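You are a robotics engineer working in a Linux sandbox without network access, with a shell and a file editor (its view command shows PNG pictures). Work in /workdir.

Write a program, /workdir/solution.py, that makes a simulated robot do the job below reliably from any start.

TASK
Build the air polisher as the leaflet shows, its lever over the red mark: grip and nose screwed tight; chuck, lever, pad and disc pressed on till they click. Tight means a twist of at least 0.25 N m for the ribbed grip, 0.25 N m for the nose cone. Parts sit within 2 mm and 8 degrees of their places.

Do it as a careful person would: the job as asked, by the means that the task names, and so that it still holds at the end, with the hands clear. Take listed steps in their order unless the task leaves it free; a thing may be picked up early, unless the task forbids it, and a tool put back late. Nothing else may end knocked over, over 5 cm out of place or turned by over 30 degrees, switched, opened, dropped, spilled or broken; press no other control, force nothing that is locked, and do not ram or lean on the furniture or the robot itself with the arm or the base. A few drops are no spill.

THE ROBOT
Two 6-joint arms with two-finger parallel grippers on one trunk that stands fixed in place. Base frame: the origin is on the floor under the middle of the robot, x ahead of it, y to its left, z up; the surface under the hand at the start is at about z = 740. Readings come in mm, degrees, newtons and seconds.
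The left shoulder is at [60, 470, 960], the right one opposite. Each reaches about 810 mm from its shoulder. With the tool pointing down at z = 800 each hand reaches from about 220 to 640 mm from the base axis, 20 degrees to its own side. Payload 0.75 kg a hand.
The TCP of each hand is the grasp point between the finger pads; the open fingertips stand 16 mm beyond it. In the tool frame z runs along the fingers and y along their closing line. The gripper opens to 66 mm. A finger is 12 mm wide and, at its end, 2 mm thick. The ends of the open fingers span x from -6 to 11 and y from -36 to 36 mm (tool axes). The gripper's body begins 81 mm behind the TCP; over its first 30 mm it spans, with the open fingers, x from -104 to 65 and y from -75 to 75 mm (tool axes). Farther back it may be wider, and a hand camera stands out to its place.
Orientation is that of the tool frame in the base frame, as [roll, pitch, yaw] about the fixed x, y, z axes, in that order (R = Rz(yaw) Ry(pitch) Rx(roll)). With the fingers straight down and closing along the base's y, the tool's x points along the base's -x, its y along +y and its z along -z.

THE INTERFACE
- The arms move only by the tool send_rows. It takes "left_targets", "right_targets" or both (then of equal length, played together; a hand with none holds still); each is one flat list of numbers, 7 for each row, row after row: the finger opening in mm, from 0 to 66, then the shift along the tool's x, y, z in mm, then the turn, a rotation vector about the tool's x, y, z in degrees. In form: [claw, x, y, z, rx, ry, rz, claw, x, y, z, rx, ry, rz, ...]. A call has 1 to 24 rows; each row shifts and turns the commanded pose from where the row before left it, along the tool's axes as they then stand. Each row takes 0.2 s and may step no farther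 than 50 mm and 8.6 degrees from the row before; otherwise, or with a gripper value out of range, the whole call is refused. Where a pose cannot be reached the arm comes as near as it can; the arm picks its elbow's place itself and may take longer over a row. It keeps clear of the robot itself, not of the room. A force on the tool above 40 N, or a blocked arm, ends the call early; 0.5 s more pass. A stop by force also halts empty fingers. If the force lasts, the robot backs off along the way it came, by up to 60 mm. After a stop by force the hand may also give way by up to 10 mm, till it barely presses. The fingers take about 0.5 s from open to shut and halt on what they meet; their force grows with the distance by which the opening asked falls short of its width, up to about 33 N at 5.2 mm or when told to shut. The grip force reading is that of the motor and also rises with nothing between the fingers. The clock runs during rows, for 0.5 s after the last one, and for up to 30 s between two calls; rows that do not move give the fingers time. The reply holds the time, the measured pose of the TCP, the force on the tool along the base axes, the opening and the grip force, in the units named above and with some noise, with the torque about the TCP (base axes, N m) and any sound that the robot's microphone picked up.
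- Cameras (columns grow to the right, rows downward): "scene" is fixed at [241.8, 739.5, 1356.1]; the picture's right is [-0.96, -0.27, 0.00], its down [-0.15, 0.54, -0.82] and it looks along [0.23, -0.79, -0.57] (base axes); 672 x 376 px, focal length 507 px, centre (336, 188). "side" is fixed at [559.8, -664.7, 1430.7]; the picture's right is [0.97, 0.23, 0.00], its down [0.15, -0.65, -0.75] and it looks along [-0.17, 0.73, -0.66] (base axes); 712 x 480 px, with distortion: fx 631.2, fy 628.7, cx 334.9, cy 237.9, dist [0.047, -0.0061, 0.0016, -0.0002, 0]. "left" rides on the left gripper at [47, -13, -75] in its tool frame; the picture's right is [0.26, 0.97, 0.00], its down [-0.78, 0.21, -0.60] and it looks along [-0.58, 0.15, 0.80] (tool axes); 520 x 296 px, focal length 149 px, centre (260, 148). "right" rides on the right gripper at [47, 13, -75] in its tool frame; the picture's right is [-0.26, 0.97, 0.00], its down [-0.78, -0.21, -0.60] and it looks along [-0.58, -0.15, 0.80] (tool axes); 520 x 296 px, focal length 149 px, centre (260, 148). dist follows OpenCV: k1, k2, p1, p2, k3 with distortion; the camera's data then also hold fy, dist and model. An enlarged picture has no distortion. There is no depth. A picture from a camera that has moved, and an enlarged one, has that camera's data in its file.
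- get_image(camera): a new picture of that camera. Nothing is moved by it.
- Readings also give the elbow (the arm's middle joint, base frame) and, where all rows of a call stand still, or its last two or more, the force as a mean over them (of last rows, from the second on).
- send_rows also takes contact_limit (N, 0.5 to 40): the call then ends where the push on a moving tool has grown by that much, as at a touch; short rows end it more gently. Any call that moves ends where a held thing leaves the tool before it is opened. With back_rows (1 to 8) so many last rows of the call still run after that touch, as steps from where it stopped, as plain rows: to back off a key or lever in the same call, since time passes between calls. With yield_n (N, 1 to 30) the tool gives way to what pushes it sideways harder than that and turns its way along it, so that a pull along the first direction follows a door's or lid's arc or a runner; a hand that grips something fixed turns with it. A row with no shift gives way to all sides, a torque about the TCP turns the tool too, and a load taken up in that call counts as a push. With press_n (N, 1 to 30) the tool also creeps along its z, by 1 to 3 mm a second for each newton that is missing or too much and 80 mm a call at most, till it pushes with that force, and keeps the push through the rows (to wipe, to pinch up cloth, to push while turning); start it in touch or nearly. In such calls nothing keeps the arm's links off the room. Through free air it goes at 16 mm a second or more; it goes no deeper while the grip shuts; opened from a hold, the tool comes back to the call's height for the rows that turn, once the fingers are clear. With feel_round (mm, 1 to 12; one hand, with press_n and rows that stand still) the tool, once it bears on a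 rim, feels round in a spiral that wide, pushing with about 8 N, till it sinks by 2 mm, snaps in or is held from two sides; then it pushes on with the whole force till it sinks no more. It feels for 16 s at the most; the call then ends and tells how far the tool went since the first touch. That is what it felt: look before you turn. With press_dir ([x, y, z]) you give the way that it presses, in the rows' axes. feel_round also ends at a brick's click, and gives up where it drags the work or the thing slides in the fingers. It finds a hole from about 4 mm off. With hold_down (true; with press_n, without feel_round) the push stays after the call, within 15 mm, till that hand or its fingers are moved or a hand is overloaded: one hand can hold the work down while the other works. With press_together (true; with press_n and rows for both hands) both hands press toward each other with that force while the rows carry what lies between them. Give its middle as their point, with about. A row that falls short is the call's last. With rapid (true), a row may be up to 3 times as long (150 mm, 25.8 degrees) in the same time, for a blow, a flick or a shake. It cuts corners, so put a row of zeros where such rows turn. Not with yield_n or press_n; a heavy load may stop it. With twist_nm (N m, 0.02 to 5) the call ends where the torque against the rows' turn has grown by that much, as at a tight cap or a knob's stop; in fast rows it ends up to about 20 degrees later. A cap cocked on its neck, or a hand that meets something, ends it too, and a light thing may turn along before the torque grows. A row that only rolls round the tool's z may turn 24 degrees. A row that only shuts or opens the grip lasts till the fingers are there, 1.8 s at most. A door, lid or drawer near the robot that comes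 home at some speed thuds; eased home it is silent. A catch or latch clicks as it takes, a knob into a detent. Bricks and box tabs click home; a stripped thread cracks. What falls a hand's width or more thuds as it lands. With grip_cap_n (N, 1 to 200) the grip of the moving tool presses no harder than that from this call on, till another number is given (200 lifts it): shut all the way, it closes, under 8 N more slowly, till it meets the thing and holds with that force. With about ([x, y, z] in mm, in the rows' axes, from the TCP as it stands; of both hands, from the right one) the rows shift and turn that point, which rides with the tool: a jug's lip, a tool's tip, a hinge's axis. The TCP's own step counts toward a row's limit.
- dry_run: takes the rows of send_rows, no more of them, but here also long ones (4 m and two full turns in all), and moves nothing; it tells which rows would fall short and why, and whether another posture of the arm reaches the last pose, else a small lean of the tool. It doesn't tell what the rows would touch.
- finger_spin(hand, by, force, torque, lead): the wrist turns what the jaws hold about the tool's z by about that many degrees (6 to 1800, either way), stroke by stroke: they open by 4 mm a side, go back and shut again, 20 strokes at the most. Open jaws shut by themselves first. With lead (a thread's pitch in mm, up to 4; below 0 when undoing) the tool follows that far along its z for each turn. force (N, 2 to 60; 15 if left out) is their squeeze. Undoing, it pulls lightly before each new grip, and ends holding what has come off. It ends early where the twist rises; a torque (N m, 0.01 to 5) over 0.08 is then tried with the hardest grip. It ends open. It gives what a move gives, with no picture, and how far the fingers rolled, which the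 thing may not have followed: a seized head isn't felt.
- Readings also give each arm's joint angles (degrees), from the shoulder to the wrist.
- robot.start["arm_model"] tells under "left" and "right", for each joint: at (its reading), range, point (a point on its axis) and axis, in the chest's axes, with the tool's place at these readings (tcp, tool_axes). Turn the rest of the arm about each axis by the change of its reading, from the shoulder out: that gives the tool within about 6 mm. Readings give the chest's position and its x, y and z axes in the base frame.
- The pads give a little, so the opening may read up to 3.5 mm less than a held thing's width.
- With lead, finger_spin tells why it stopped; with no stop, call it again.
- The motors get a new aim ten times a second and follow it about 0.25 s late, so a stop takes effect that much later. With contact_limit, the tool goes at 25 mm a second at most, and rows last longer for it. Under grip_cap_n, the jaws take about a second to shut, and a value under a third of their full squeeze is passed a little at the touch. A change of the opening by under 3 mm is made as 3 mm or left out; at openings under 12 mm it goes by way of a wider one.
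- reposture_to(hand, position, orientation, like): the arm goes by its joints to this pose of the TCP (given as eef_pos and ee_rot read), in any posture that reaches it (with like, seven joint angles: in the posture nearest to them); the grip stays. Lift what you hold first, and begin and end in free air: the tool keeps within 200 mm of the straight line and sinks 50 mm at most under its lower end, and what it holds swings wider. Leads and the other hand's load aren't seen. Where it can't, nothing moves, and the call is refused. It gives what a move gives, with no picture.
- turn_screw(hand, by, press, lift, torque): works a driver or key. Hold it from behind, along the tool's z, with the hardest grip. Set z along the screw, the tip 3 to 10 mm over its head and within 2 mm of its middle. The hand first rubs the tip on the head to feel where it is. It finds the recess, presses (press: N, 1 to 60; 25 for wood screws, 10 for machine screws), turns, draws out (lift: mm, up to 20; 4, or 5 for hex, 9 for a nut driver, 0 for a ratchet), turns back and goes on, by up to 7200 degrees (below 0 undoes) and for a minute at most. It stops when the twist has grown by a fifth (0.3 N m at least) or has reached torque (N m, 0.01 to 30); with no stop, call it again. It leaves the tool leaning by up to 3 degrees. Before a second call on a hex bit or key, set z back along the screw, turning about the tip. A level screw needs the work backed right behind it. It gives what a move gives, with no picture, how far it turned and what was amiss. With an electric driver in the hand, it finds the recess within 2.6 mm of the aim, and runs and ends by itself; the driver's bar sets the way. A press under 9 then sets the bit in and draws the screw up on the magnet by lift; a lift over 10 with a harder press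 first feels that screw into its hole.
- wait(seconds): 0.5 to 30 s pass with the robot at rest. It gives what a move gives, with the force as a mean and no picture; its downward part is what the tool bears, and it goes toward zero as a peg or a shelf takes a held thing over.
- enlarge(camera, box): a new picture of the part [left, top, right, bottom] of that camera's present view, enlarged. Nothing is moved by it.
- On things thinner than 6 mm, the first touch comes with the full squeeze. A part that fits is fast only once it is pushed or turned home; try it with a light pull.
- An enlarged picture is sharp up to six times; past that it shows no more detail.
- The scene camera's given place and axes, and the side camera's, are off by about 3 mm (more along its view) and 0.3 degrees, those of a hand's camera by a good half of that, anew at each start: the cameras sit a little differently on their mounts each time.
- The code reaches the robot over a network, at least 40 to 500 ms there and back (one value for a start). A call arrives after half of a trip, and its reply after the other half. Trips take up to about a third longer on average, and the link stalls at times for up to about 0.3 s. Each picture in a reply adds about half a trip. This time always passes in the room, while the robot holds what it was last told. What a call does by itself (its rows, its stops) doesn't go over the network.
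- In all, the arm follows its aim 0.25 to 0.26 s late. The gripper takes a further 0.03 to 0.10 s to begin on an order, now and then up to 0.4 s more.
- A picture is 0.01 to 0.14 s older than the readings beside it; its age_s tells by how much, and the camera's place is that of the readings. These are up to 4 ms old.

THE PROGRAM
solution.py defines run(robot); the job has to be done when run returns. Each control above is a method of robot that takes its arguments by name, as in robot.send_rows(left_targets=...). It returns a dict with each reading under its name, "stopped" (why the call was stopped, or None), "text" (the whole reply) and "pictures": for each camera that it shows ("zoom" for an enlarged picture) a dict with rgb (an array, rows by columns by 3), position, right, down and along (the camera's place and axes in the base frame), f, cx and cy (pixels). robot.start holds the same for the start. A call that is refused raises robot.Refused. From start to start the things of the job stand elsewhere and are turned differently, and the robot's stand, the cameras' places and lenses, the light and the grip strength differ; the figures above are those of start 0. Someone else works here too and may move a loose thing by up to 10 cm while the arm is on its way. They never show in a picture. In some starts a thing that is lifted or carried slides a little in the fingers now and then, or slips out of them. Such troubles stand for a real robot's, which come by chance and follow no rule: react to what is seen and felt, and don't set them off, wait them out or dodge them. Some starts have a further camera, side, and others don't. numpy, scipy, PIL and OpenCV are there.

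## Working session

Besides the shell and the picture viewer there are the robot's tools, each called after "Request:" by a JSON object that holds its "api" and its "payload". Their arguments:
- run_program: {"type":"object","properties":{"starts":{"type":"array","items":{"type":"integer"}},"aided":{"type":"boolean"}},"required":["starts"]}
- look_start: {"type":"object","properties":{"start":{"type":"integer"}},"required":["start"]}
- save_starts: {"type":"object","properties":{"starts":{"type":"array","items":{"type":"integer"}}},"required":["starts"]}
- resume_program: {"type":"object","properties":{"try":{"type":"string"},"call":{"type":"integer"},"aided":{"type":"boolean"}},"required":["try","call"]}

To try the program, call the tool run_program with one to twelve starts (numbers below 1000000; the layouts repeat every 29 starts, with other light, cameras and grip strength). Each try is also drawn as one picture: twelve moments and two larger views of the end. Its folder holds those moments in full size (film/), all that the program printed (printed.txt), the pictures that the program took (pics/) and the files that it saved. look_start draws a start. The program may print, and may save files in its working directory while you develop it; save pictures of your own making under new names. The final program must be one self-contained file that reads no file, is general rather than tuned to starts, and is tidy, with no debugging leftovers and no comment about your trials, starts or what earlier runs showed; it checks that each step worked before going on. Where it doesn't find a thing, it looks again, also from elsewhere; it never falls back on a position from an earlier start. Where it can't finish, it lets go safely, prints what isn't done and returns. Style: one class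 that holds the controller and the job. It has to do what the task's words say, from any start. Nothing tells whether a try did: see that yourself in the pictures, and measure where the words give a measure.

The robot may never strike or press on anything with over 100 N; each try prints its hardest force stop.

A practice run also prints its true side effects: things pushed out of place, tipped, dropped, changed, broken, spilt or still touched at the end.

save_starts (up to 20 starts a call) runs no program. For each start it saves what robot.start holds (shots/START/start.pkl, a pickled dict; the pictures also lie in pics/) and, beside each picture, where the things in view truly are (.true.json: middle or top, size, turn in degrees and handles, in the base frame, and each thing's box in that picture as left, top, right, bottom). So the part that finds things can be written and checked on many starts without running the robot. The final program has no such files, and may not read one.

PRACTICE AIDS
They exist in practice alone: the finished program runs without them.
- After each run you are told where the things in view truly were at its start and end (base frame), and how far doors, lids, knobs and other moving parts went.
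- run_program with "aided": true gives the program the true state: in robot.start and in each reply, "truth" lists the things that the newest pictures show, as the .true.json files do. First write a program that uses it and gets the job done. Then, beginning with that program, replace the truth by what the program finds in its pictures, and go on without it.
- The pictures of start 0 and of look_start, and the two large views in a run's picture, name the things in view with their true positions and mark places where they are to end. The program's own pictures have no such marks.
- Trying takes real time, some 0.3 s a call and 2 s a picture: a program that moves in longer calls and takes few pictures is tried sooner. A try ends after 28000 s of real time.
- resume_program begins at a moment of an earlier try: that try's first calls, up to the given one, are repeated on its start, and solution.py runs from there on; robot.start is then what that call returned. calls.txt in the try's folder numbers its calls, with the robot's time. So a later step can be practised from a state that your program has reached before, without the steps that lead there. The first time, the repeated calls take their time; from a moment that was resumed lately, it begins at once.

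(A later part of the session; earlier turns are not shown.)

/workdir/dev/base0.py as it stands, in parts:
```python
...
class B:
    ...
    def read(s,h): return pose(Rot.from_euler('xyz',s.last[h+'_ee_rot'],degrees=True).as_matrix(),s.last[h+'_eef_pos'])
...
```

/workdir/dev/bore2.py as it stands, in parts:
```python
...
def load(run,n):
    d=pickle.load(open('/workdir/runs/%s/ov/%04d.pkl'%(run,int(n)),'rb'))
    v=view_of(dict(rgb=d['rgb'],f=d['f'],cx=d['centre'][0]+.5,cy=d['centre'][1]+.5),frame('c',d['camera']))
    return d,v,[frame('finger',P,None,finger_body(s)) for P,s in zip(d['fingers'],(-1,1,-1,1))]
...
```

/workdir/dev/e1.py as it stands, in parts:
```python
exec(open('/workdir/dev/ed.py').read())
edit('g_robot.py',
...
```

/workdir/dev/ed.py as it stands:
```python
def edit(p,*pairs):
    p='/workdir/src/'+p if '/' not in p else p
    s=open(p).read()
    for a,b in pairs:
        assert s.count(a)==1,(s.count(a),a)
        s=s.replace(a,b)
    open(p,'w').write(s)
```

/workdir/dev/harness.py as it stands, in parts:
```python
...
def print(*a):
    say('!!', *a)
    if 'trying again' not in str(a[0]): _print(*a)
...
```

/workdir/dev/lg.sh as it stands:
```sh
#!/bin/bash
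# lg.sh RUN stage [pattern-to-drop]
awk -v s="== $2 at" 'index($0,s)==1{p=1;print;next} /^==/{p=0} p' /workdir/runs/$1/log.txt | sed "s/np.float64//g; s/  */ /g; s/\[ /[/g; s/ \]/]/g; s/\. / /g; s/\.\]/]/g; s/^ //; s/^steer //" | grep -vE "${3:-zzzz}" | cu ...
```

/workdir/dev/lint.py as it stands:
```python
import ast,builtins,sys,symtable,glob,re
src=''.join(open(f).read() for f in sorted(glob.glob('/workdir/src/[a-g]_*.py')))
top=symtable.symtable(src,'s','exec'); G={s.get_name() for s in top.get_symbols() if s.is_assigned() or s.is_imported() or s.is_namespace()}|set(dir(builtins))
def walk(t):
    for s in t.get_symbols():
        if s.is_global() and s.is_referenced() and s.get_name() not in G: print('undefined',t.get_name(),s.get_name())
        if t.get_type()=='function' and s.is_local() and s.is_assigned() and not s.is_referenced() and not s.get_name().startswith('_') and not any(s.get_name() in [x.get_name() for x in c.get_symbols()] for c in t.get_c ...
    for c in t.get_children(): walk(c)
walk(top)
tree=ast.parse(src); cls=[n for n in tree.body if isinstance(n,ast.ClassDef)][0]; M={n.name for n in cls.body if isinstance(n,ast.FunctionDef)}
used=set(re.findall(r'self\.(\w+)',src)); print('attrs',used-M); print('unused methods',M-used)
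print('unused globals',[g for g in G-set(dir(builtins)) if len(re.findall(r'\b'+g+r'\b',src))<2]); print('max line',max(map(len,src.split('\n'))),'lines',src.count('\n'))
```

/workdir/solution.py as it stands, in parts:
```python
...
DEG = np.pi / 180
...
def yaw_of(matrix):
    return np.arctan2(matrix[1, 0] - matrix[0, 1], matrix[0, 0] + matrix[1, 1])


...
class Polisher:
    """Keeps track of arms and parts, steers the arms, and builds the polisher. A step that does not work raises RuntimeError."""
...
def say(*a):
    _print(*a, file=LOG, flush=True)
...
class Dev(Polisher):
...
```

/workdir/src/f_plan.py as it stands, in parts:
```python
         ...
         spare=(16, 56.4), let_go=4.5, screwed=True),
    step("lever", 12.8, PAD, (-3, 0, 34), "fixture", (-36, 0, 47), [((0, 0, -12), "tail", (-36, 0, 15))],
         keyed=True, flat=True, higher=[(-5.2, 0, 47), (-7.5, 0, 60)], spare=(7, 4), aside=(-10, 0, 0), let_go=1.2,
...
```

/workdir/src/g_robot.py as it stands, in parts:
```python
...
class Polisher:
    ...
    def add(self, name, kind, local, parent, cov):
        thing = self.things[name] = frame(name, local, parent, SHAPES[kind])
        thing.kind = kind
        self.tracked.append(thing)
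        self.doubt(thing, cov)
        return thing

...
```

View /workdir/dev/m1.png

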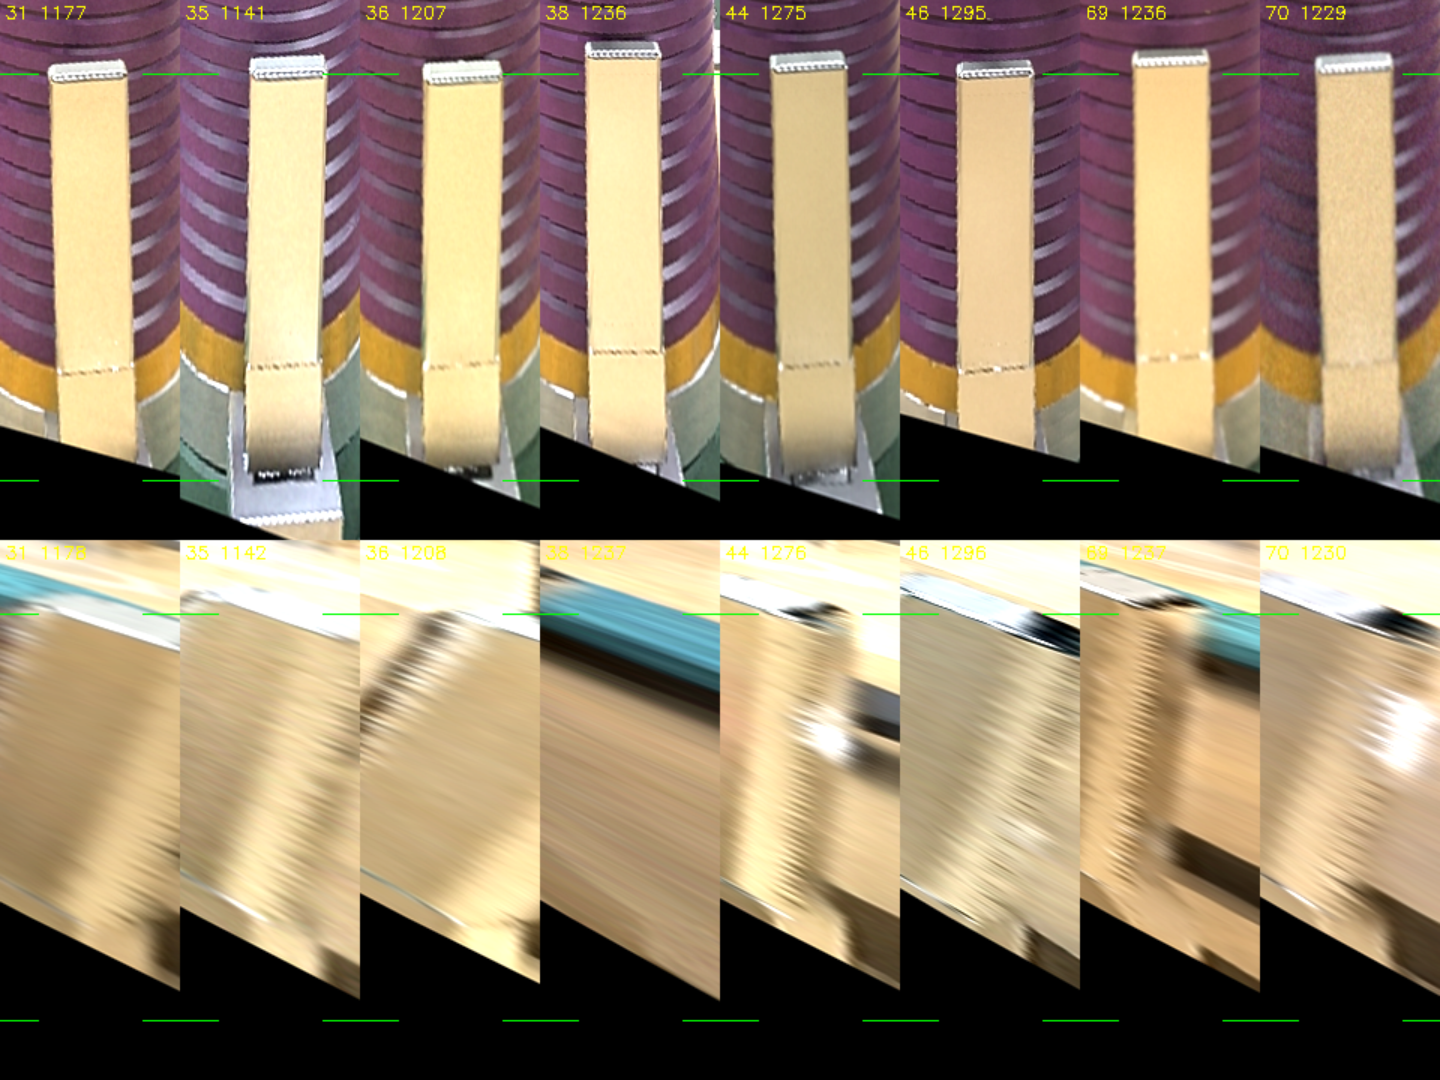

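```bash
cd /workdir && python - <<'E'
import json,glob
seen=set()
for f in sorted(glob.glob('/workdir/**/*.true.json',recursive=True)):
    d=json.load(open(f))
    for t in d['things']:
        if t['name'] not in seen or 'lever' in t['name']: 
            if t['name'] in('paddle lever','chuck','backing pad','fleece disc'): print(f[-40:],t)
            seen.add(t['name'])
print(seen, d.keys())
E
ls runs/041_start70/pics | tail -3; cat runs/041_start70/calls.txt | tail -3
```

```text
{'exhaust ring', 'ribbed grip', 'nose cone', 'tail head', 'locating pin', 'vane', 'rotor', 'motor cylinder', 'shaft spacer', 'ball bearing', 'end plate'} dict_keys(['time_s', 'things'])
955_zoom.png
956_zoom.json
956_zoom.png
1385 2015.0 s send_rows
1386 2019.0 s send_rows
1387 2020.2 s send_rows
```

View /workdir/runs/041_start70/film.png

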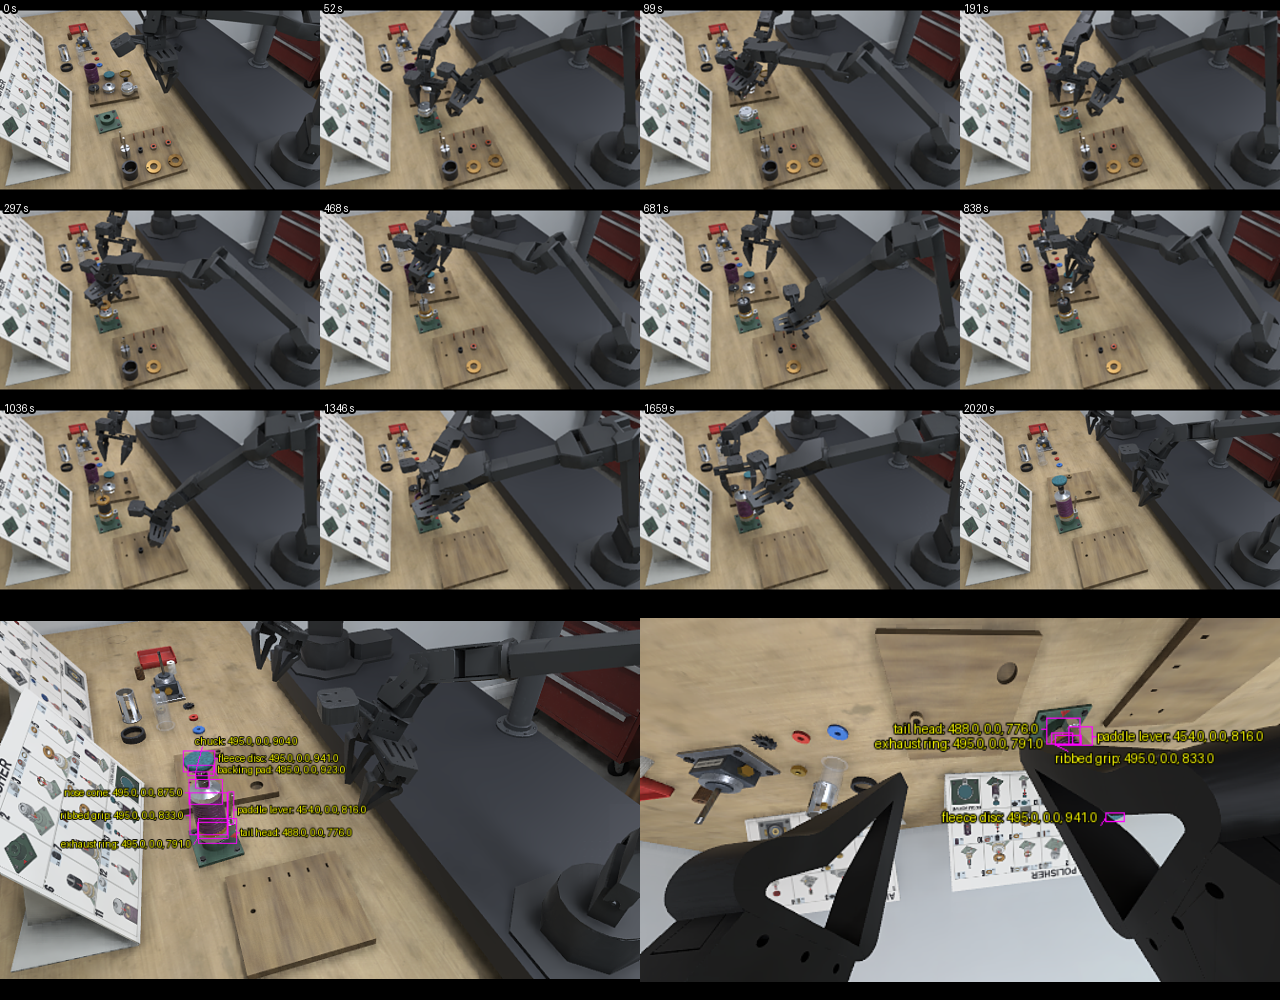

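```bash
cd /workdir && python - <<'E'
exec(open('dev/ed.py').read())
edit('f_plan.py', ('"fixture", (-36, 0, 47)', '"fixture", (-36, 0, 48.2)'))
E
cat mk.sh; cat > dev/x5.py <<'E'
_jut = Polisher.jut_of
def jut_of(self, plan, views):
    r = _jut(self, plan, views); self.njut = getattr(self, 'njut', 0) + 1
    say('  JUT', plan.name, '%.1f' % r, [round(float(_jut(self, plan, [v])), 1) for v in views], 'at %.0f' % (yaw_of(self.things['rotor'].local @ plan.seat) / DEG))
    return r + (self.njut <= 4) * 1.0
Dev.jut_of = jut_of
E
./mk.sh all "" dev/x5.py && python dev/lint.py | tail -4; tail -12 solution.py; rm -rf dev/src_042; cp -r src dev/src_042; df -h /workdir | tail -1; du -sh runs
```

```text
#!/bin/bash
# mk.sh UNTIL [RESUME-snapshot] [extra file]
cd /workdir
cat src/[a-g]_*.py dev/harness.py > solution.py
echo "UNTIL='$1'; RESUME='${2:+/workdir/$2}'" >> solution.py
[ -n "$3" ] && cat $3 >> solution.py
python -m py_compile solution.py
[ -n "$2" ] && python -c "
import pickle; print('call',pickle.load(open('$2','rb'))[0])"
exit 0
attrs {'tried', 'tracked', 'cov', 'robot', 'clicked', 'sightings', 'arms', 'chance', 'reply', 'things'}
unused methods {'__init__', 'build'}
unused globals []
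max line 146 lines 2217
        if UNTIL == 'all': say('== withdraw at call', job.robot.n); job.persist('withdraw', job.withdraw)
    except Exception:
        print('FAILED in', name, traceback.format_exc()[-700:])
    print('done', job.done[-1:], 'calls', job.robot.n, 'real', round(time.time() - t0))
AFTER = None
UNTIL='all'; RESUME=''
_jut = Polisher.jut_of
def jut_of(self, plan, views):
    r = _jut(self, plan, views); self.njut = getattr(self, 'njut', 0) + 1
    say('  JUT', plan.name, '%.1f' % r, [round(float(_jut(self, plan, [v])), 1) for v in views], 'at %.0f' % (yaw_of(self.things['rotor'].local @ plan.seat) / DEG))
    return r + (self.njut <= 4) * 1.0
Dev.jut_of = jut_of
/dev/vda        252G   22G   60G  27% /
21G	runs
```

Request:
{"api": "run_program", "payload": {"starts": [58,39,42,45,47,48,59,62]}}

```text
start 58: the program ran to its end; ended at 2377 s after 1428 calls; force stops 0; side effects: none; picture: runs/042_start58/film.png
truly, at the start (base frame, mm): tail head middle [341.0, -118.0, 771.0], turned -94.0 degrees; exhaust ring middle [328.0, -257.0, 760.0], turned -94.0 degrees; locating pin middle [533.0, 113.0, 779.0], turned -92.0 degrees; ball bearing middle [381.0, 175.0, 762.0], turned -92.0 degrees; end plate middle [385.0, 249.0, 760.0], turned -92.0 degrees; ball bearing middle [434.0, 174.0, 762.0], turned -92.0 degrees; end plate middle [459.0, 247.0, 760.0], turned -92.0 degrees; motor cylinder middle [535.0, 245.0, 776.0], turned -92.0 degrees; rotor middle [530.0, 171.0, 796.0], turned -92.0 degrees; vane middle [379.0, 117.0, 765.0], turned -92.0 degrees; vane middle [415.0, 116.0, 765.0], turned -92.0 degrees; vane middle [451.0, 115.0, 765.0], turned -92.0 degrees; vane middle [487.0, 114.0, 765.0], turned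 -92.0 degrees; shaft spacer middle [480.0, 172.0, 764.0], turned -92.0 degrees; ribbed grip middle [480.0, -263.0, 794.0], turned -94.0 degrees; nose cone middle [422.0, -163.0, 771.0], turned -94.0 degrees
truly, at the end (base frame, mm): tail head middle [487.0, 0.0, 776.0], turned -88.0 degrees; exhaust ring middle [495.0, 0.0, 791.0], turned -33.0 degrees; ball bearing middle [495.0, 0.0, 805.0], turned -123.0 degrees; end plate middle [494.0, 0.0, 807.0], turned -88.0 degrees; ball bearing middle [495.0, 0.0, 857.0], turned -110.0 degrees; end plate middle [495.0, 0.0, 855.0], turned -89.0 degrees; motor cylinder middle [495.0, 0.0, 831.0], turned -89.0 degrees; rotor middle [494.0, 0.0, 851.0], turned 88.0 degrees; vane middle [505.0, 0.0, 831.0], turned -2.0 degrees; vane middle [495.0, 11.0, 831.0], turned -92.0 degrees; vane middle [483.0, 1.0, 831.0], turned -2.0 degrees; vane middle [494.0, -10.0, 831.0], turned 88.0 degrees; shaft spacer middle [495.0, 0.0, 871.0], turned -108.0 degrees; ribbed grip middle [495.0, 0.0, 833.0], turned -83.0 degrees; nose cone middle [495.0, 0.0, 875.0], turned -78.0 degrees; chuck middle [494.0, 0.0, 904.0], turned -62.0 degrees
done ['disc'] calls 1428 real 5233

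start 39: the program ran to its end; ended at 2153 s after 1365 calls; force stops 0; side effects: none; picture: runs/042_start39/film.png
truly, at the start (base frame, mm): tail head middle [368.0, -113.0, 771.0], turned -125.0 degrees; exhaust ring middle [285.0, -226.0, 760.0], turned -125.0 degrees; locating pin middle [638.0, 131.0, 779.0], turned -91.0 degrees; ball bearing middle [486.0, 192.0, 762.0], turned -91.0 degrees; end plate middle [490.0, 266.0, 760.0], turned -91.0 degrees; ball bearing middle [540.0, 191.0, 762.0], turned -91.0 degrees; end plate middle [564.0, 264.0, 760.0], turned -91.0 degrees; motor cylinder middle [639.0, 263.0, 776.0], turned -91.0 degrees; rotor middle [636.0, 189.0, 796.0], turned -91.0 degrees; vane middle [484.0, 134.0, 765.0], turned -91.0 degrees; vane middle [520.0, 133.0, 765.0], turned -91.0 degrees; vane middle [556.0, 133.0, 765.0], turned -91.0 degrees; vane middle [592.0, 132.0, 765.0], turned -91.0 degrees; shaft spacer middle [586.0, 190.0, 764.0], turned -91.0 degrees; ribbed grip middle [412.0, -309.0, 794.0], turned -125.0 degrees; nose cone middle [414.0, -194.0, 771.0], turned -125.0 degrees
truly, at the end (base frame, mm): tail head middle [487.0, 0.0, 776.0], turned -90.0 degrees; exhaust ring middle [495.0, 0.0, 791.0], turned -60.0 degrees; locating pin middle [515.0, 0.0, 824.0], turned -119.0 degrees; ball bearing middle [495.0, 0.0, 805.0], turned -109.0 degrees; end plate middle [495.0, 0.0, 807.0], turned -90.0 degrees; ball bearing middle [495.0, 0.0, 857.0], turned -111.0 degrees; end plate middle [495.0, 0.0, 855.0], turned -91.0 degrees; motor cylinder middle [495.0, 0.0, 831.0], turned -92.0 degrees; rotor middle [495.0, 0.0, 851.0], turned 0.0 degrees; vane middle [495.0, -12.0, 831.0],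 turned 90.0 degrees; vane middle [505.0, 0.0, 831.0], turned -179.0 degrees; vane middle [495.0, 10.0, 831.0], turned -89.0 degrees; vane middle [485.0, -1.0, 831.0], turned 0.0 degrees; shaft spacer middle [495.0, 0.0, 871.0], turned -110.0 degrees; ribbed grip middle [495.0, 0.0, 833.0], turned -118.0 degrees; nose cone middle [495.0, 0.0, 875.0], turned -103.0 degrees
done ['disc'] calls 1365 real 4996

start 42: the program ran to its end; ended at 8596 s after 4359 calls; force stops 0; side effects: none; picture: runs/042_start42/film.png
truly, at the start (base frame, mm): tail head middle [365.0, -117.0, 771.0], turned -103.0 degrees; exhaust ring middle [329.0, -252.0, 760.0], turned -103.0 degrees; locating pin middle [519.0, 107.0, 779.0], turned -89.0 degrees; ball bearing middle [364.0, 162.0, 762.0], turned -89.0 degrees; end plate middle [365.0, 236.0, 760.0], turned -89.0 degrees; ball bearing middle [418.0, 163.0, 762.0], turned -89.0 degrees; end plate middle [439.0, 237.0, 760.0], turned -89.0 degrees; motor cylinder middle [515.0, 239.0, 776.0], turned -89.0 degrees; rotor middle [514.0, 165.0, 796.0], turned -89.0 degrees; vane middle [365.0, 104.0, 765.0], turned -89.0 degrees; vane middle [401.0, 104.0, 765.0], turned -89.0 degrees; vane middle [437.0, 105.0, 765.0], turned -89.0 degrees; vane middle [473.0, 106.0, 765.0], turned -89.0 degrees; shaft spacer middle [464.0, 164.0, 764.0], turned -89.0 degrees; ribbed grip middle [478.0, -282.0, 794.0], turned -103.0 degrees; nose cone middle [437.0, -175.0, 771.0], turned -103.0 degrees
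truly, at the end (base frame, mm): tail head middle [487.0, 0.0, 776.0], turned -90.0 degrees; exhaust ring middle [494.0, 0.0, 791.0], turned -42.0 degrees; locating pin middle [568.0, -13.0, 767.0], turned -101.0 degrees; ball bearing middle [515.0, -32.0, 755.0], turned 17.0 degrees; end plate middle [537.0, -27.0, 772.0], turned -103.0 degrees; ball bearing middle [621.0, -43.0, 762.0], turned 118.0 degrees; end plate middle [613.0, -41.0, 767.0], turned -174.0 degrees; motor cylinder middle [563.0, -32.0, 767.0], turned -102.0 degrees; rotor middle [591.0, -39.0, 763.0], turned -106.0 degrees; vane middle [582.0, -48.0, 765.0], turned 82.0 degrees; vane middle [574.0, -39.0, 754.0], turned 80.0 degrees; vane middle [582.0, -27.0, 762.0], turned -98.0 degrees; vane middle [590.0, -37.0, 773.0], turned -106.0 degrees; shaft spacer middle [635.0, -45.0, 762.0], turned -103.0 degrees; ribbed grip middle [594.0, -38.0, 768.0], turned 81.0 degrees; nose cone middle [437.0, -175.0, 771.0], turned -103.0 degrees
GAVE UP grip
done ['spacer'] calls 4359 real 10848

start 45: the program ran to its end; ended at 2765 s after 1498 calls; force stops 0; side effects: none; picture: runs/042_start45/film.png
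truly, at the start (base frame, mm): tail head middle [368.0, -132.0, 771.0], turned -84.0 degrees; exhaust ring middle [377.0, -271.0, 760.0], turned -84.0 degrees; ball bearing middle [441.0, 245.0, 762.0], turned -110.0 degrees; end plate middle [468.0, 313.0, 760.0], turned -110.0 degrees; ball bearing middle [491.0, 226.0, 762.0], turned -110.0 degrees; end plate middle [538.0, 288.0, 760.0], turned -110.0 degrees; motor cylinder middle [609.0, 261.0, 776.0], turned -110.0 degrees; rotor middle [581.0, 193.0, 796.0], turned -110.0 degrees; vane middle [421.0, 190.0, 765.0], turned -110.0 degrees; vane middle [454.0, 178.0, 765.0], turned -110.0 degrees; vane middle [488.0, 165.0, 765.0], turned -110.0 degrees; shaft spacer middle [535.0, 210.0, 764.0], turned -110.0 degrees; ribbed grip middle [528.0, -252.0, 794.0], turned -84.0 degrees; nose cone middle [455.0, -163.0, 771.0], turned -84.0 degrees; chuck middle [378.0, -202.0, 769.0], turned -84.0 degrees; backing pad middle [520.0, -169.0, 760.0], turned -84.0 degrees
truly, at the end (base frame, mm): tail head middle [488.0, 0.0, 776.0], turned -91.0 degrees; exhaust ring middle [495.0, 0.0, 791.0], turned -126.0 degrees; ball bearing middle [495.0, 0.0, 805.0], turned -152.0 degrees; end plate middle [495.0, -1.0, 807.0], turned -87.0 degrees; ball bearing middle [495.0, 0.0, 857.0], turned -117.0 degrees; end plate middle [495.0, 0.0, 855.0], turned -85.0 degrees; motor cylinder middle [495.0, 0.0, 831.0], turned -88.0 degrees; rotor middle [495.0, 0.0, 851.0], turned -80.0 degrees; vane middle [485.0, -2.0, 831.0], turned 10.0 degrees; vane middle [497.0, -12.0, 831.0], turned 100.0 degrees; vane middle [505.0, 2.0, 831.0], turned -170.0 degrees; shaft spacer middle [495.0, 0.0, 871.0], turned -113.0 degrees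; ribbed grip middle [495.0, 0.0, 833.0], turned -68.0 degrees; nose cone middle [495.0, 0.0, 875.0], turned -82.0 degrees; chuck middle [495.0, 0.0, 904.0], turned -112.0 degrees; backing pad middle [495.0, 0.0, 923.0], turned -66.0 degrees
done ['disc'] calls 1498 real 6082

start 47: the program ran to its end; ended at 2566 s after 1684 calls; force stops 0; side effects: none; picture: runs/042_start47/film.png
truly, at the start (base frame, mm): tail head middle [421.0, -140.0, 771.0], turned -96.0 degrees; exhaust ring middle [401.0, -279.0, 760.0], turned -96.0 degrees; locating pin middle [628.0, 145.0, 779.0], turned -75.0 degrees; ball bearing middle [464.0, 161.0, 762.0], turned -75.0 degrees; end plate middle [446.0, 233.0, 760.0], turned -75.0 degrees; ball bearing middle [516.0, 175.0, 762.0], turned -75.0 degrees; end plate middle [517.0, 252.0, 760.0], turned -75.0 degrees; motor cylinder middle [591.0, 272.0, 776.0], turned -75.0 degrees; rotor middle [608.0, 200.0, 796.0], turned -75.0 degrees; vane middle [479.0, 105.0, 765.0], turned -75.0 degrees; vane middle [514.0, 114.0, 765.0], turned -75.0 degrees; vane middle [549.0, 124.0, 765.0], turned -75.0 degrees; vane middle [583.0, 133.0, 765.0], turned -75.0 degrees; shaft spacer middle [560.0, 187.0, 764.0], turned -75.0 degrees; ribbed grip middle [553.0, -291.0, 794.0], turned -96.0 degrees; nose cone middle [500.0, -189.0, 771.0], turned -96.0 degrees
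truly, at the end (base frame, mm): tail head middle [488.0, 0.0, 776.0], turned -89.0 degrees; exhaust ring middle [495.0, 0.0, 791.0], turned -104.0 degrees; locating pin middle [514.0, 0.0, 824.0], turned -125.0 degrees; ball bearing middle [495.0, 0.0, 805.0], turned -91.0 degrees; end plate middle [495.0, 0.0, 807.0], turned -89.0 degrees; ball bearing middle [495.0, 0.0, 857.0], turned -88.0 degrees; end plate middle [495.0, 0.0, 855.0], turned -89.0 degrees; motor cylinder middle [495.0, 0.0, 831.0], turned -89.0 degrees; rotor middle [495.0, 0.0, 851.0], turned -88.0 degrees; vane middle [484.0, 0.0, 831.0], turned 1.0 degrees; vane middle [495.0, -12.0, 831.0], turned 92.0 degrees; vane middle [505.0, 0.0, 831.0], turned -178.0 degrees; vane middle [495.0, 10.0, 831.0], turned -90.0 degrees; shaft spacer middle [495.0, 0.0, 871.0], turned -98.0 degrees; ribbed grip middle [495.0, 0.0, 833.0], turned -90.0 degrees; nose cone middle [495.0, 0.0, 875.0], turned -92.0 degrees
done ['disc'] calls 1684 real 5558

start 48: the program ran to its end; ended at 2801 s after 1508 calls; force stops 0; side effects: none; picture: runs/042_start48/film.png
truly, at the start (base frame, mm): tail head middle [411.0, -108.0, 771.0], turned -122.0 degrees; exhaust ring middle [334.0, -225.0, 760.0], turned -122.0 degrees; locating pin middle [536.0, 172.0, 779.0], turned -69.0 degrees; ball bearing middle [372.0, 171.0, 762.0], turned -69.0 degrees; end plate middle [347.0, 241.0, 760.0], turned -69.0 degrees; ball bearing middle [422.0, 190.0, 762.0], turned -69.0 degrees; end plate middle [417.0, 267.0, 760.0], turned -69.0 degrees; motor cylinder middle [488.0, 295.0, 776.0], turned -69.0 degrees; rotor middle [512.0, 225.0, 796.0], turned -69.0 degrees; vane middle [392.0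, 117.0, 765.0], turned -69.0 degrees; vane middle [426.0, 130.0, 765.0], turned -69.0 degrees; vane middle [460.0, 143.0, 765.0], turned -69.0 degrees; vane middle [493.0, 155.0, 765.0], turned -69.0 degrees; shaft spacer middle [465.0, 207.0, 764.0], turned -69.0 degrees; ribbed grip middle [465.0, -302.0, 794.0], turned -122.0 degrees; nose cone middle [461.0, -186.0, 771.0], turned -122.0 degrees
truly, at the end (base frame, mm): tail head middle [487.0, 0.0, 776.0], turned -90.0 degrees; exhaust ring middle [495.0, 1.0, 791.0], turned -74.0 degrees; locating pin middle [514.0, 0.0, 824.0], turned -116.0 degrees; ball bearing middle [494.0, 1.0, 805.0], turned -60.0 degrees; end plate middle [495.0, 0.0, 807.0], turned -91.0 degrees; ball bearing middle [495.0, 1.0, 857.0], turned -69.0 degrees; end plate middle [495.0, 0.0, 855.0], turned -92.0 degrees; motor cylinder middle [495.0, 0.0, 831.0], turned -90.0 degrees; rotor middle [494.0, 1.0, 851.0], turned 86.0 degrees; vane middle [505.0, 0.0, 831.0], turned 176.0 degrees; vane middle [495.0, 11.0, 831.0], turned -94.0 degrees; vane middle [485.0, 1.0, 831.0], turned -4.0 degrees; vane middle [494.0, -10.0, 831.0], turned 86.0 degrees; shaft spacer middle [494.0, 1.0, 871.0], turned -78.0 degrees; ribbed grip middle [495.0, 0.0, 833.0], turned -160.0 degrees; nose cone middle [495.0, 0.0, 875.0], turned -104.0 degrees
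done ['disc'] calls 1508 real 5971

start 59: the program ran to its end; ended at 3177 s after 2019 calls; force stops 0; side effects: none; picture: runs/042_start59/film.png
truly, at the start (base frame, mm): tail head middle [423.0, -149.0, 771.0], turned -81.0 degrees; exhaust ring middle [440.0, -288.0, 760.0], turned -81.0 degrees; locating pin middle [528.0, 123.0, 779.0], turned -81.0 degrees; ball bearing middle [367.0, 156.0, 762.0], turned -81.0 degrees; end plate middle [358.0, 230.0, 760.0], turned -81.0 degrees; ball bearing middle [421.0, 165.0, 762.0], turned -81.0 degrees; end plate middle [431.0, 241.0, 760.0], turned -81.0 degrees; motor cylinder middle [506.0, 253.0, 776.0], turned -81.0 degrees; rotor middle [516.0, 179.0, 796.0], turned -81.0 degrees; vane middle [376.0, 99.0, 765.0], turned -81.0 degrees; vane middle [412.0, 105.0, 765.0], turned -81.0 degrees; vane middle [447.0, 110.0, 765.0], turned -81.0 degrees; vane middle [483.0, 116.0, 765.0], turned -81.0 degrees; shaft spacer middle [466.0, 172.0, 764.0], turned -81.0 degrees; ribbed grip middle [589.0, -260.0, 794.0], turned -81.0 degrees; nose cone middle [511.0, -175.0, 771.0], turned -81.0 degrees
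truly, at the end (base frame, mm): tail head middle [487.0, 0.0, 776.0], turned -91.0 degrees; exhaust ring middle [495.0, 0.0, 791.0], turned -43.0 degrees; locating pin middle [515.0, 0.0, 824.0], turned -106.0 degrees; ball bearing middle [495.0, 0.0, 805.0], turned -66.0 degrees; end plate middle [495.0, 0.0, 807.0], turned -91.0 degrees; ball bearing middle [495.0, -1.0, 857.0], turned -84.0 degrees; end plate middle [495.0, 0.0, 855.0], turned -90.0 degrees; motor cylinder middle [495.0, 0.0, 831.0], turned -90.0 degrees; rotor middle [495.0, -1.0, 851.0], turned 179.0 degrees; vane middle [495.0, 10.0, 831.0], turned -90.0 degrees; vane middle [484.0, 0.0, 831.0], turned -1.0 degrees; vane middle [495.0, -10.0, 831.0], turned 89.0 degrees; vane middle [505.0, 0.0, 831.0], turned 179.0 degrees; shaft spacer middle [494.0, 0.0, 871.0], turned -83.0 degrees; ribbed grip middle [495.0, 0.0, 833.0], turned -68.0 degrees; nose cone middle [495.0, 0.0, 875.0], turned -77.0 degrees
done ['disc'] calls 2019 real 5987

start 62: the program ran to its end; ended at 2410 s after 1454 calls; force stops 0; side effects: none; picture: runs/042_start62/film.png
truly, at the start (base frame, mm): tail head middle [446.0, -184.0, 771.0], turned -60.0 degrees; exhaust ring middle [512.0, -308.0, 760.0], turned -60.0 degrees; locating pin middle [617.0, 144.0, 779.0], turned -77.0 degrees; ball bearing middle [454.0, 167.0, 762.0], turned -77.0 degrees; end plate middle [439.0, 240.0, 760.0], turned -77.0 degrees; ball bearing middle [506.0, 179.0, 762.0], turned -77.0 degrees; end plate middle [511.0, 256.0, 760.0], turned -77.0 degrees; motor cylinder middle [586.0, 273.0, 776.0], turned -77.0 degrees; rotor middle [600.0, 200.0, 796.0], turned -77.0 degrees; vane middle [466.0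, 110.0, 765.0], turned -77.0 degrees; vane middle [502.0, 118.0, 765.0], turned -77.0 degrees; vane middle [537.0, 126.0, 765.0], turned -77.0 degrees; shaft spacer middle [551.0, 189.0, 764.0], turned -77.0 degrees; ribbed grip middle [642.0, -228.0, 794.0], turned -60.0 degrees; nose cone middle [538.0, -177.0, 771.0], turned -60.0 degrees; chuck middle [485.0, -244.0, 769.0], turned -60.0 degrees
truly, at the end (base frame, mm): tail head middle [488.0, 0.0, 776.0], turned -90.0 degrees; exhaust ring middle [496.0, 0.0, 791.0], turned -38.0 degrees; locating pin middle [515.0, 1.0, 824.0], turned -108.0 degrees; ball bearing middle [495.0, 0.0, 805.0], turned -89.0 degrees; end plate middle [495.0, -1.0, 807.0], turned -86.0 degrees; ball bearing middle [495.0, 0.0, 857.0], turned -70.0 degrees; end plate middle [495.0, 0.0, 855.0], turned -84.0 degrees; motor cylinder middle [495.0, 0.0, 831.0], turned -86.0 degrees; rotor middle [495.0, 0.0, 851.0], turned 15.0 degrees; vane middle [498.0, -10.0, 831.0], turned 105.0 degrees; vane middle [505.0, 2.0, 831.0], turned -166.0 degrees; vane middle [491.0, 13.0, 831.0], turned -75.0 degrees; shaft spacer middle [495.0, 0.0, 871.0], turned -80.0 degrees; ribbed grip middle [495.0, 0.0, 833.0], turned -98.0 degrees; nose cone middle [495.0, 0.0, 875.0], turned -56.0 degrees; chuck middle [495.0, 0.0, 904.0], turned -44.0 degrees
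done ['disc'] calls 1454 real 5702
```

```bash
cd /workdir; for s in 58 39 42 45 47 48 59 62; do echo "== $s"; grep -E "^!!|FOUND|SEEK|PASS|DRAG|placed.*False" runs/042_start$s/log.txt | cut -c1-150 | head -24; grep JUT runs/042_start$s/log.txt | awk '{printf "%s:%s@%s ", $3,$4,$NF; if (NR%4==0) printf "| "}'; echo; done
```

```text
== 58
  placed pin [ 0.13 -0.23  2.03] [ -2.52  -1.95 -23.23] False tail yaw -1.0
!! pad: something holds the right hand back; trying again
!! done ['disc'] calls 1428 real 5233
1:1.6@90 2:0.9@180 3:0.9@-90 4:0.0@-0 | 1:0.0@177 2:0.5@-93 3:1.0@-3 4:0.2@87 | 
== 39
!! ring: stopped in row 5 (right hand): the held thing left the tool; the commanded pose is now the measured one; trying again
  SEEK ring [ 286. -226.  826.]
  FOUND [ 286.3 -225.9  759.7] tilt 1 73s
  SEEK cylinder [643. 264. 776.]
  FOUND [629.3 207.7 776.6] tilt 1 63s
!! done ['disc'] calls 1365 real 4996
1:0.8@90 2:0.9@180 3:0.4@-90 4:0.6@-0 | 1:1.1@89 2:0.0@179 3:0.5@-91 4:0.7@-1 | 
== 42
!! lower plate: stopped in row 10 (left hand): the held thing left the tool; the commanded pose is now the measured one; trying again
  SEEK lower plate [364. 234. 780.]
  FOUND [363.2 237.6 760.2] tilt 0 62s
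!! grip: the grip is not to be seen in the jaws; trying again
!! grip: stopped in row 1 (right hand): the held thing left the tool; the commanded pose is now the measured one; trying again
  placed grip [ 1.54 -2.95 21.73] [1.45 1.84 6.67] False tail yaw -0.6
  SEEK grip [500.  -1. 855.]
!! grip: the grip is not to be seen; trying again
  SEEK grip [500.  -1. 855.]
!! grip: the grip is not to be seen; trying again
  SEEK grip [500.  -1. 855.]
!! grip: the grip is not to be seen; trying again
  SEEK grip [500.  -1. 855.]
!! grip: the grip is not to be seen; trying again
  SEEK grip [500.  -1. 855.]
!! grip: the grip is not to be seen; trying again
  SEEK grip [500.  -1. 855.]
!! grip: the grip is not to be seen; trying again
  SEEK grip [500.  -1. 855.]
!! grip: the grip is not to be seen; trying again
  SEEK grip [500.  -1. 855.]
!! grip: the grip is not to be seen; trying again
  SEEK grip [500.  -1. 855.]
!! grip: the grip is not to be seen; trying again
1:0.8@94 2:0.6@-176 3:1.4@-86 4:0.0@4 | 1:0.2@1 2:0.4@91 3:0.0@-179 4:1.0@-89 | 
== 45
  placed lever [0.01 0.32 5.92] [-2.35  0.21 -0.56] False tail yaw -3.3
  placed lever [0.84 0.35 5.19] [-0.91  1.78 -0.39] False tail yaw -0.4
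  placed lever [-0.02 -0.12  4.4 ] [ 0.95  2.15 -2.6 ] False tail yaw 0.0
!! done ['disc'] calls 1498 real 6082
1:0.8@91 2:0.5@-179 3:0.8@-89 4:0.2@1 | 1:0.0@178 2:2.2@-92 3:2.4@-2 4:0.6@88 | 1:0.1@1 2:0.4@91 3:0.0@-179 4:0.4@-89 | 
== 47
!! cylinder: the cylinder does not go onto the pin; trying again
!! cylinder: the cylinder does not go onto the pin; trying again
!! grip: something holds the right hand back; trying again
!! done ['disc'] calls 1684 real 5558
1:0.7@93 2:1.4@-177 3:2.8@-87 4:0.4@3 | 1:0.6@1 2:1.1@91 3:0.0@-179 4:0.6@-89 | 
== 48
!! done ['disc'] calls 1508 real 5971
1:1.6@90 2:0.5@180 3:0.1@-90 4:0.5@-0 | 1:0.0@179 2:0.4@-91 3:0.2@-1 4:0.5@89 | 
== 59
  SEEK ring [497.  -4. 803.]
!! ring: the ring is not to be seen; trying again
  SEEK ring [497.  -4. 803.]
  FOUND [495.3  -2.5 801.7] tilt 23 451s
!! done ['disc'] calls 2019 real 5987
1:0.4@94 2:0.5@-176 3:2.2@-86 4:1.5@4 | 1:1.4@2 2:1.4@92 3:0.0@-178 4:2.0@-88 | 1:0.6@-90 2:1.2@-0 3:0.5@90 4:0.0@180 | 
== 62
  placed lever [-0.6   0.39  3.92] [-0.59 -1.89 -0.14] False tail yaw -0.5
!! done ['disc'] calls 1454 real 5702
1:1.8@89 2:0.6@179 3:-0.1@-91 4:0.3@-1 | 1:0.0@-180 2:3.0@-90 3:0.6@0 4:0.6@90 | 1:1.8@90 2:0.0@-180 3:1.4@-90 4:1.1@0 | 
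```

```bash
cd /workdir && dev/lg.sh 042_start42 "grip" '^fit|^guess' 150 | head -120
```

```text
== grip at call 832, time 1332, real 2079
hold right cost 1.2 lean 25 az 40 world-lean 25 at [0 0 65] spot [2.5 0 7] room 20 1s
travel #833 r [480 -281 875] off [0 2 0] q [24 15 111 4 30 -8]
refit grip #834R n=215 0.45 
refit grip #836R n=345 0.46 
#837 r [-1.7 1.7 6] -> [-2.3 1.3 -2] F [-1.8, -0.2, 1.8]
#838 r [-3.7 0.7 -7] -> [2.9 1.4 3.3] F [-1.7, -0.2, -3.0]
#839 r [4.3 1.9 8.3] -> [0.2 1.1 1.6] F [3.4, 0.1, 0.9]
settle 3 calls [0.25 1.11 1.59]
#840 r [0.2 1.1 4.6] -> [-0 1.2 0.7] F [0.3, 0.5, 1.8]
#841 r [-0 1.2 0.7] -> [-0.1 0.6 0.5] F [0.4, 1.6, 2.9]
settle 2 calls [-0.14 0.57 0.49]
grip #842 r 0.0 55.8
#843 r [0 0 -18] -> [1.9 1.6 0.2] F [0.2, 0.0, -4.0]
travel #845 l [404 102 949] off [-1 -1 1] q [48 15 96 -3 41 2]
travel #847 r [496 3 997] off [1 -4 -2] q [47 48 30 -1 78 1]
refit pin+14 #848R n=161 0.13 ('kept0', [-3, -10]) X
refit pin+14 #849L n=277 0.31 
refit grip #848R n=291 0.06 #849L n=83 0.11 ('kept0', [-29, -29, -44, -44]) X
!! grip: the grip is not to be seen in the jaws; trying again
#850 stopped in row 1 (right hand): the held thing left the tool; the commanded pose is now the measured one
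!! grip: stopped in row 1 (right hand): the held thing left the tool; the commanded pose is now the measured one; trying again
grip #854 r 16.0 16.1
grip #856 r 66.0 65.8
placed grip [1.54 -2.95 21.73] [1.45 1.84 6.67] False tail yaw -0.6
hold left cost 0.6 lean 30 az -50 world-lean 27 at [0 0 65] spot [2.5 0 7] room 20 1s
travel #859 r [300 -210 980] off [-0 -0 -3] q [58 -9 120 -23 55 59]
travel #861 l [500 -1 937] off [0 -1 -0] q [48 46 46 -3 61 6]
refit grip #862L n=205 0.15 ('kept0', [0, -7]) X
SEEK grip [500 -1 855]
travel #863 l [300 210 980] off [1 -0 1] q [59 -9 119 -25 54 60]
travel #865 r [443 -61 934] off [-1 -0 -1] q [47 25 84 -1 44 0]
travel #866 l [350 160 923] off [-2 1 1] q [48 3 118 -2 31 2]
refit left board+22 #867R n=792 0.39 
refit left board+22 #868L n=767 0.48 
travel #889 l [300 210 980] off [0 -1 0] q [59 -9 119 -25 54 60]
travel #892 r [473 -115 923] off [1 1 1] q [34 27 83 24 52 -55]
travel #893 l [363 145 923] off [-0 -0 0] q [48 7 114 -3 31 3]
refit left board+22 #894R n=725 0.36 
refit left board+22 #895L n=779 0.47 
travel #916 l [300 210 980] off [0 -2 0] q [59 -9 119 -25 54 60]
travel #920 r [385 -36 923] off [1 0 0] q [60 27 83 -26 52 56]
travel #921 l [361 147 923] off [-1 1 -1] q [48 6 114 -3 32 3]
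refit left board+22 #922R n=992 0.48 
refit left board+22 #923L n=782 0.48 
travel #944 l [300 210 980] off [0 -2 0] q [59 -9 119 -25 54 60]
travel #947 r [291 -123 923] off [1 1 1] q [57 2 120 -1 31 1]
travel #948 l [232 175 923] off [0 1 1] q [61 -11 135 -4 28 3]
refit left board+22 #949R n=782 0.54 
refit left board+22 #950L n=743 0.59 
travel #965 r [300 -210 980] off [-0 1 1] q [58 -9 120 -23 55 58]
travel #966 l [287 145 923] off [1 0 -0] q [66 3 118 -33 44 70]
travel #967 r [296 -67 923] off [0 -0 -0] q [60 10 109 -1 34 0]
refit left board+22 #968L n=581 0.55 
refit left board+22 #969R n=567 0.55 
travel #984 l [300 210 980] off [0 -2 -1] q [59 -8 119 -25 54 60]
travel #985 r [369 -157 923] off [0 0 -2] q [54 9 110 -29 44 62]
travel #986 l [337 37 923] off [0 2 -2] q [58 19 97 -3 37 2]
refit left board+22 #987R n=806 0.48 
refit left board+22 #988L n=937 0.54 
travel #1003 r [300 -210 980] off [1 0 -0] q [58 -9 120 -24 55 59]
travel #1004 l [464 197 923] off [-1 -0 1] q [35 14 103 -2 35 2]
travel #1006 r [419 -20 934] off [0 -1 -0] q [51 28 78 -1 47 -0]
refit left board+22 #1007L n=550 0.45 
refit left board+22 #1008R n=813 0.37 
travel #1023 l [300 210 980] off [0 -1 0] q [59 -8 119 -25 55 60]
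travel #1026 r [561 -190 923] off [-1 1 -1] q [23 32 74 22 55 -51]
travel #1028 l [443 55 934] off [0 -0 0] q [48 27 81 -2 45 2]
refit left board+22 #1029R n=474 0.47 
refit left board+22 #1030L n=801 0.41 
travel #1046 r [300 -210 980] off [-0 -0 0] q [58 -9 120 -23 55 58]
travel #1049 l [603 131 923] off [-0 -0 2] q [28 50 41 17 68 -42]
travel #1051 r [490 -105 934] off [0 -1 2] q [40 26 82 -0 44 -1]
refit left board+22 #1052L n=633 0.44 
refit left board+22 #1053R n=371 0.32 
travel #1069 l [300 210 980] off [-0 -1 -1] q [59 -8 119 -25 54 60]
travel #1072 r [432 -74 934] off [0 1 -0] q [47 22 88 -1 42 0]
travel #1073 l [342 168 923] off [-0 -0 2] q [49 2 120 -3 30 3]
refit left board+22 #1074R n=829 0.40 
refit left board+22 #1075L n=779 0.48 
travel #1096 l [300 210 980] off [2 -1 1] q [59 -8 119 -25 54 60]
travel #1099 r [476 -104 934] off [-0 0 1] q [35 28 79 23 54 -53]
travel #1100 l [354 155 923] off [-0 0 1] q [48 5 116 -3 31 2]
refit left board+22 #1101R n=704 0.37 
refit left board+22 #1102L n=778 0.47 
travel #1123 l [300 210 980] off [0 -1 1] q [59 -8 119 -25 55 60]
travel #1127 r [422 -25 934] off [0 -1 1] q [57 32 72 -22 57 49]
travel #1128 l [362 146 923] off [-0 0 -0] q [48 7 113 -3 32 3]
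refit left board+22 #1129R n=977 0.44 
refit left board+22 #1130L n=788 0.48 
!! grip: the grip is not to be seen; trying again
SEEK grip [500 -1 855]
travel #1153 l [300 210 980] off [-0 -1 0] q [59 -9 119 -25 54 60]
travel #1156 r [429 -77 934] off [0 -0 3] q [47 21 90 -0 42 -0]
travel #1157 l [349 160 923] off [-1 0 1] q [49 3 118 -3 31 3]
refit left board+22 #1158R n=823 0.42 
refit left board+22 #1159L n=774 0.48 
travel #1180 l [300 210 980] off [0 -1 -0] q [59 -8 119 -25 54 60]
travel #1183 r [473 -117 923] off [-1 -0 -0] q [34 26 84 24 52 -56]
travel #1184 l [345 165 923] off [0 -0 1] q [48 2 119 -3 30 3]
refit left board+22 #1185R n=718 0.37 
refit left board+22 #1186L n=784 0.47 
travel #1207 l [300 210 980] off [1 -1 1] q [59 -9 119 -25 54 60]
travel #1211 r [398 -32 934] off [1 1 2] q [59 28 79 -24 55 52]
travel #1212 l [355 154 923] off [-1 1 -3] q [48 5 117 -3 31 2]
refit left board+22 #1213R n=1013 0.46 
refit left board+22 #1214L n=768 0.48 
travel #1235 l [300 210 980] off [0 -1 1] q [59 -9 119 -25 54 60]
travel #1238 r [306 -143 923] off [1 -0 1] q [53 0 122 -1 30 0]
travel #1239 l [263 112 923] off [1 2 -1] q [62 2 121 -3 31 3]
refit left board+22 #1240R n=780 0.51 
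refit left board+22 #1241L n=660 0.55 
travel #1256 r [300 -210 980] off [-0 1 -0] q [58 -9 120 -23 55 58]
travel #1257 l [267 125 923] off [1 1 -1] q [70 4 117 -34 44 70]
travel #1258 r [275 -93 923] off [1 -0 -0] q [60 5 116 -1 32 1]
refit left board+22 #1259L n=576 0.57 
refit left board+22 #1260R n=525 0.54 
travel #1275 l [300 210 980] off [-0 -1 1] q [59 -9 119 -25 54 60]
travel #1276 r [378 -163 923] off [-0 1 -1] q [53 10 110 -30 45 64]
travel #1278 l [371 18 923] off [-0 -0 1] q [57 25 86 -3 41 2]
```

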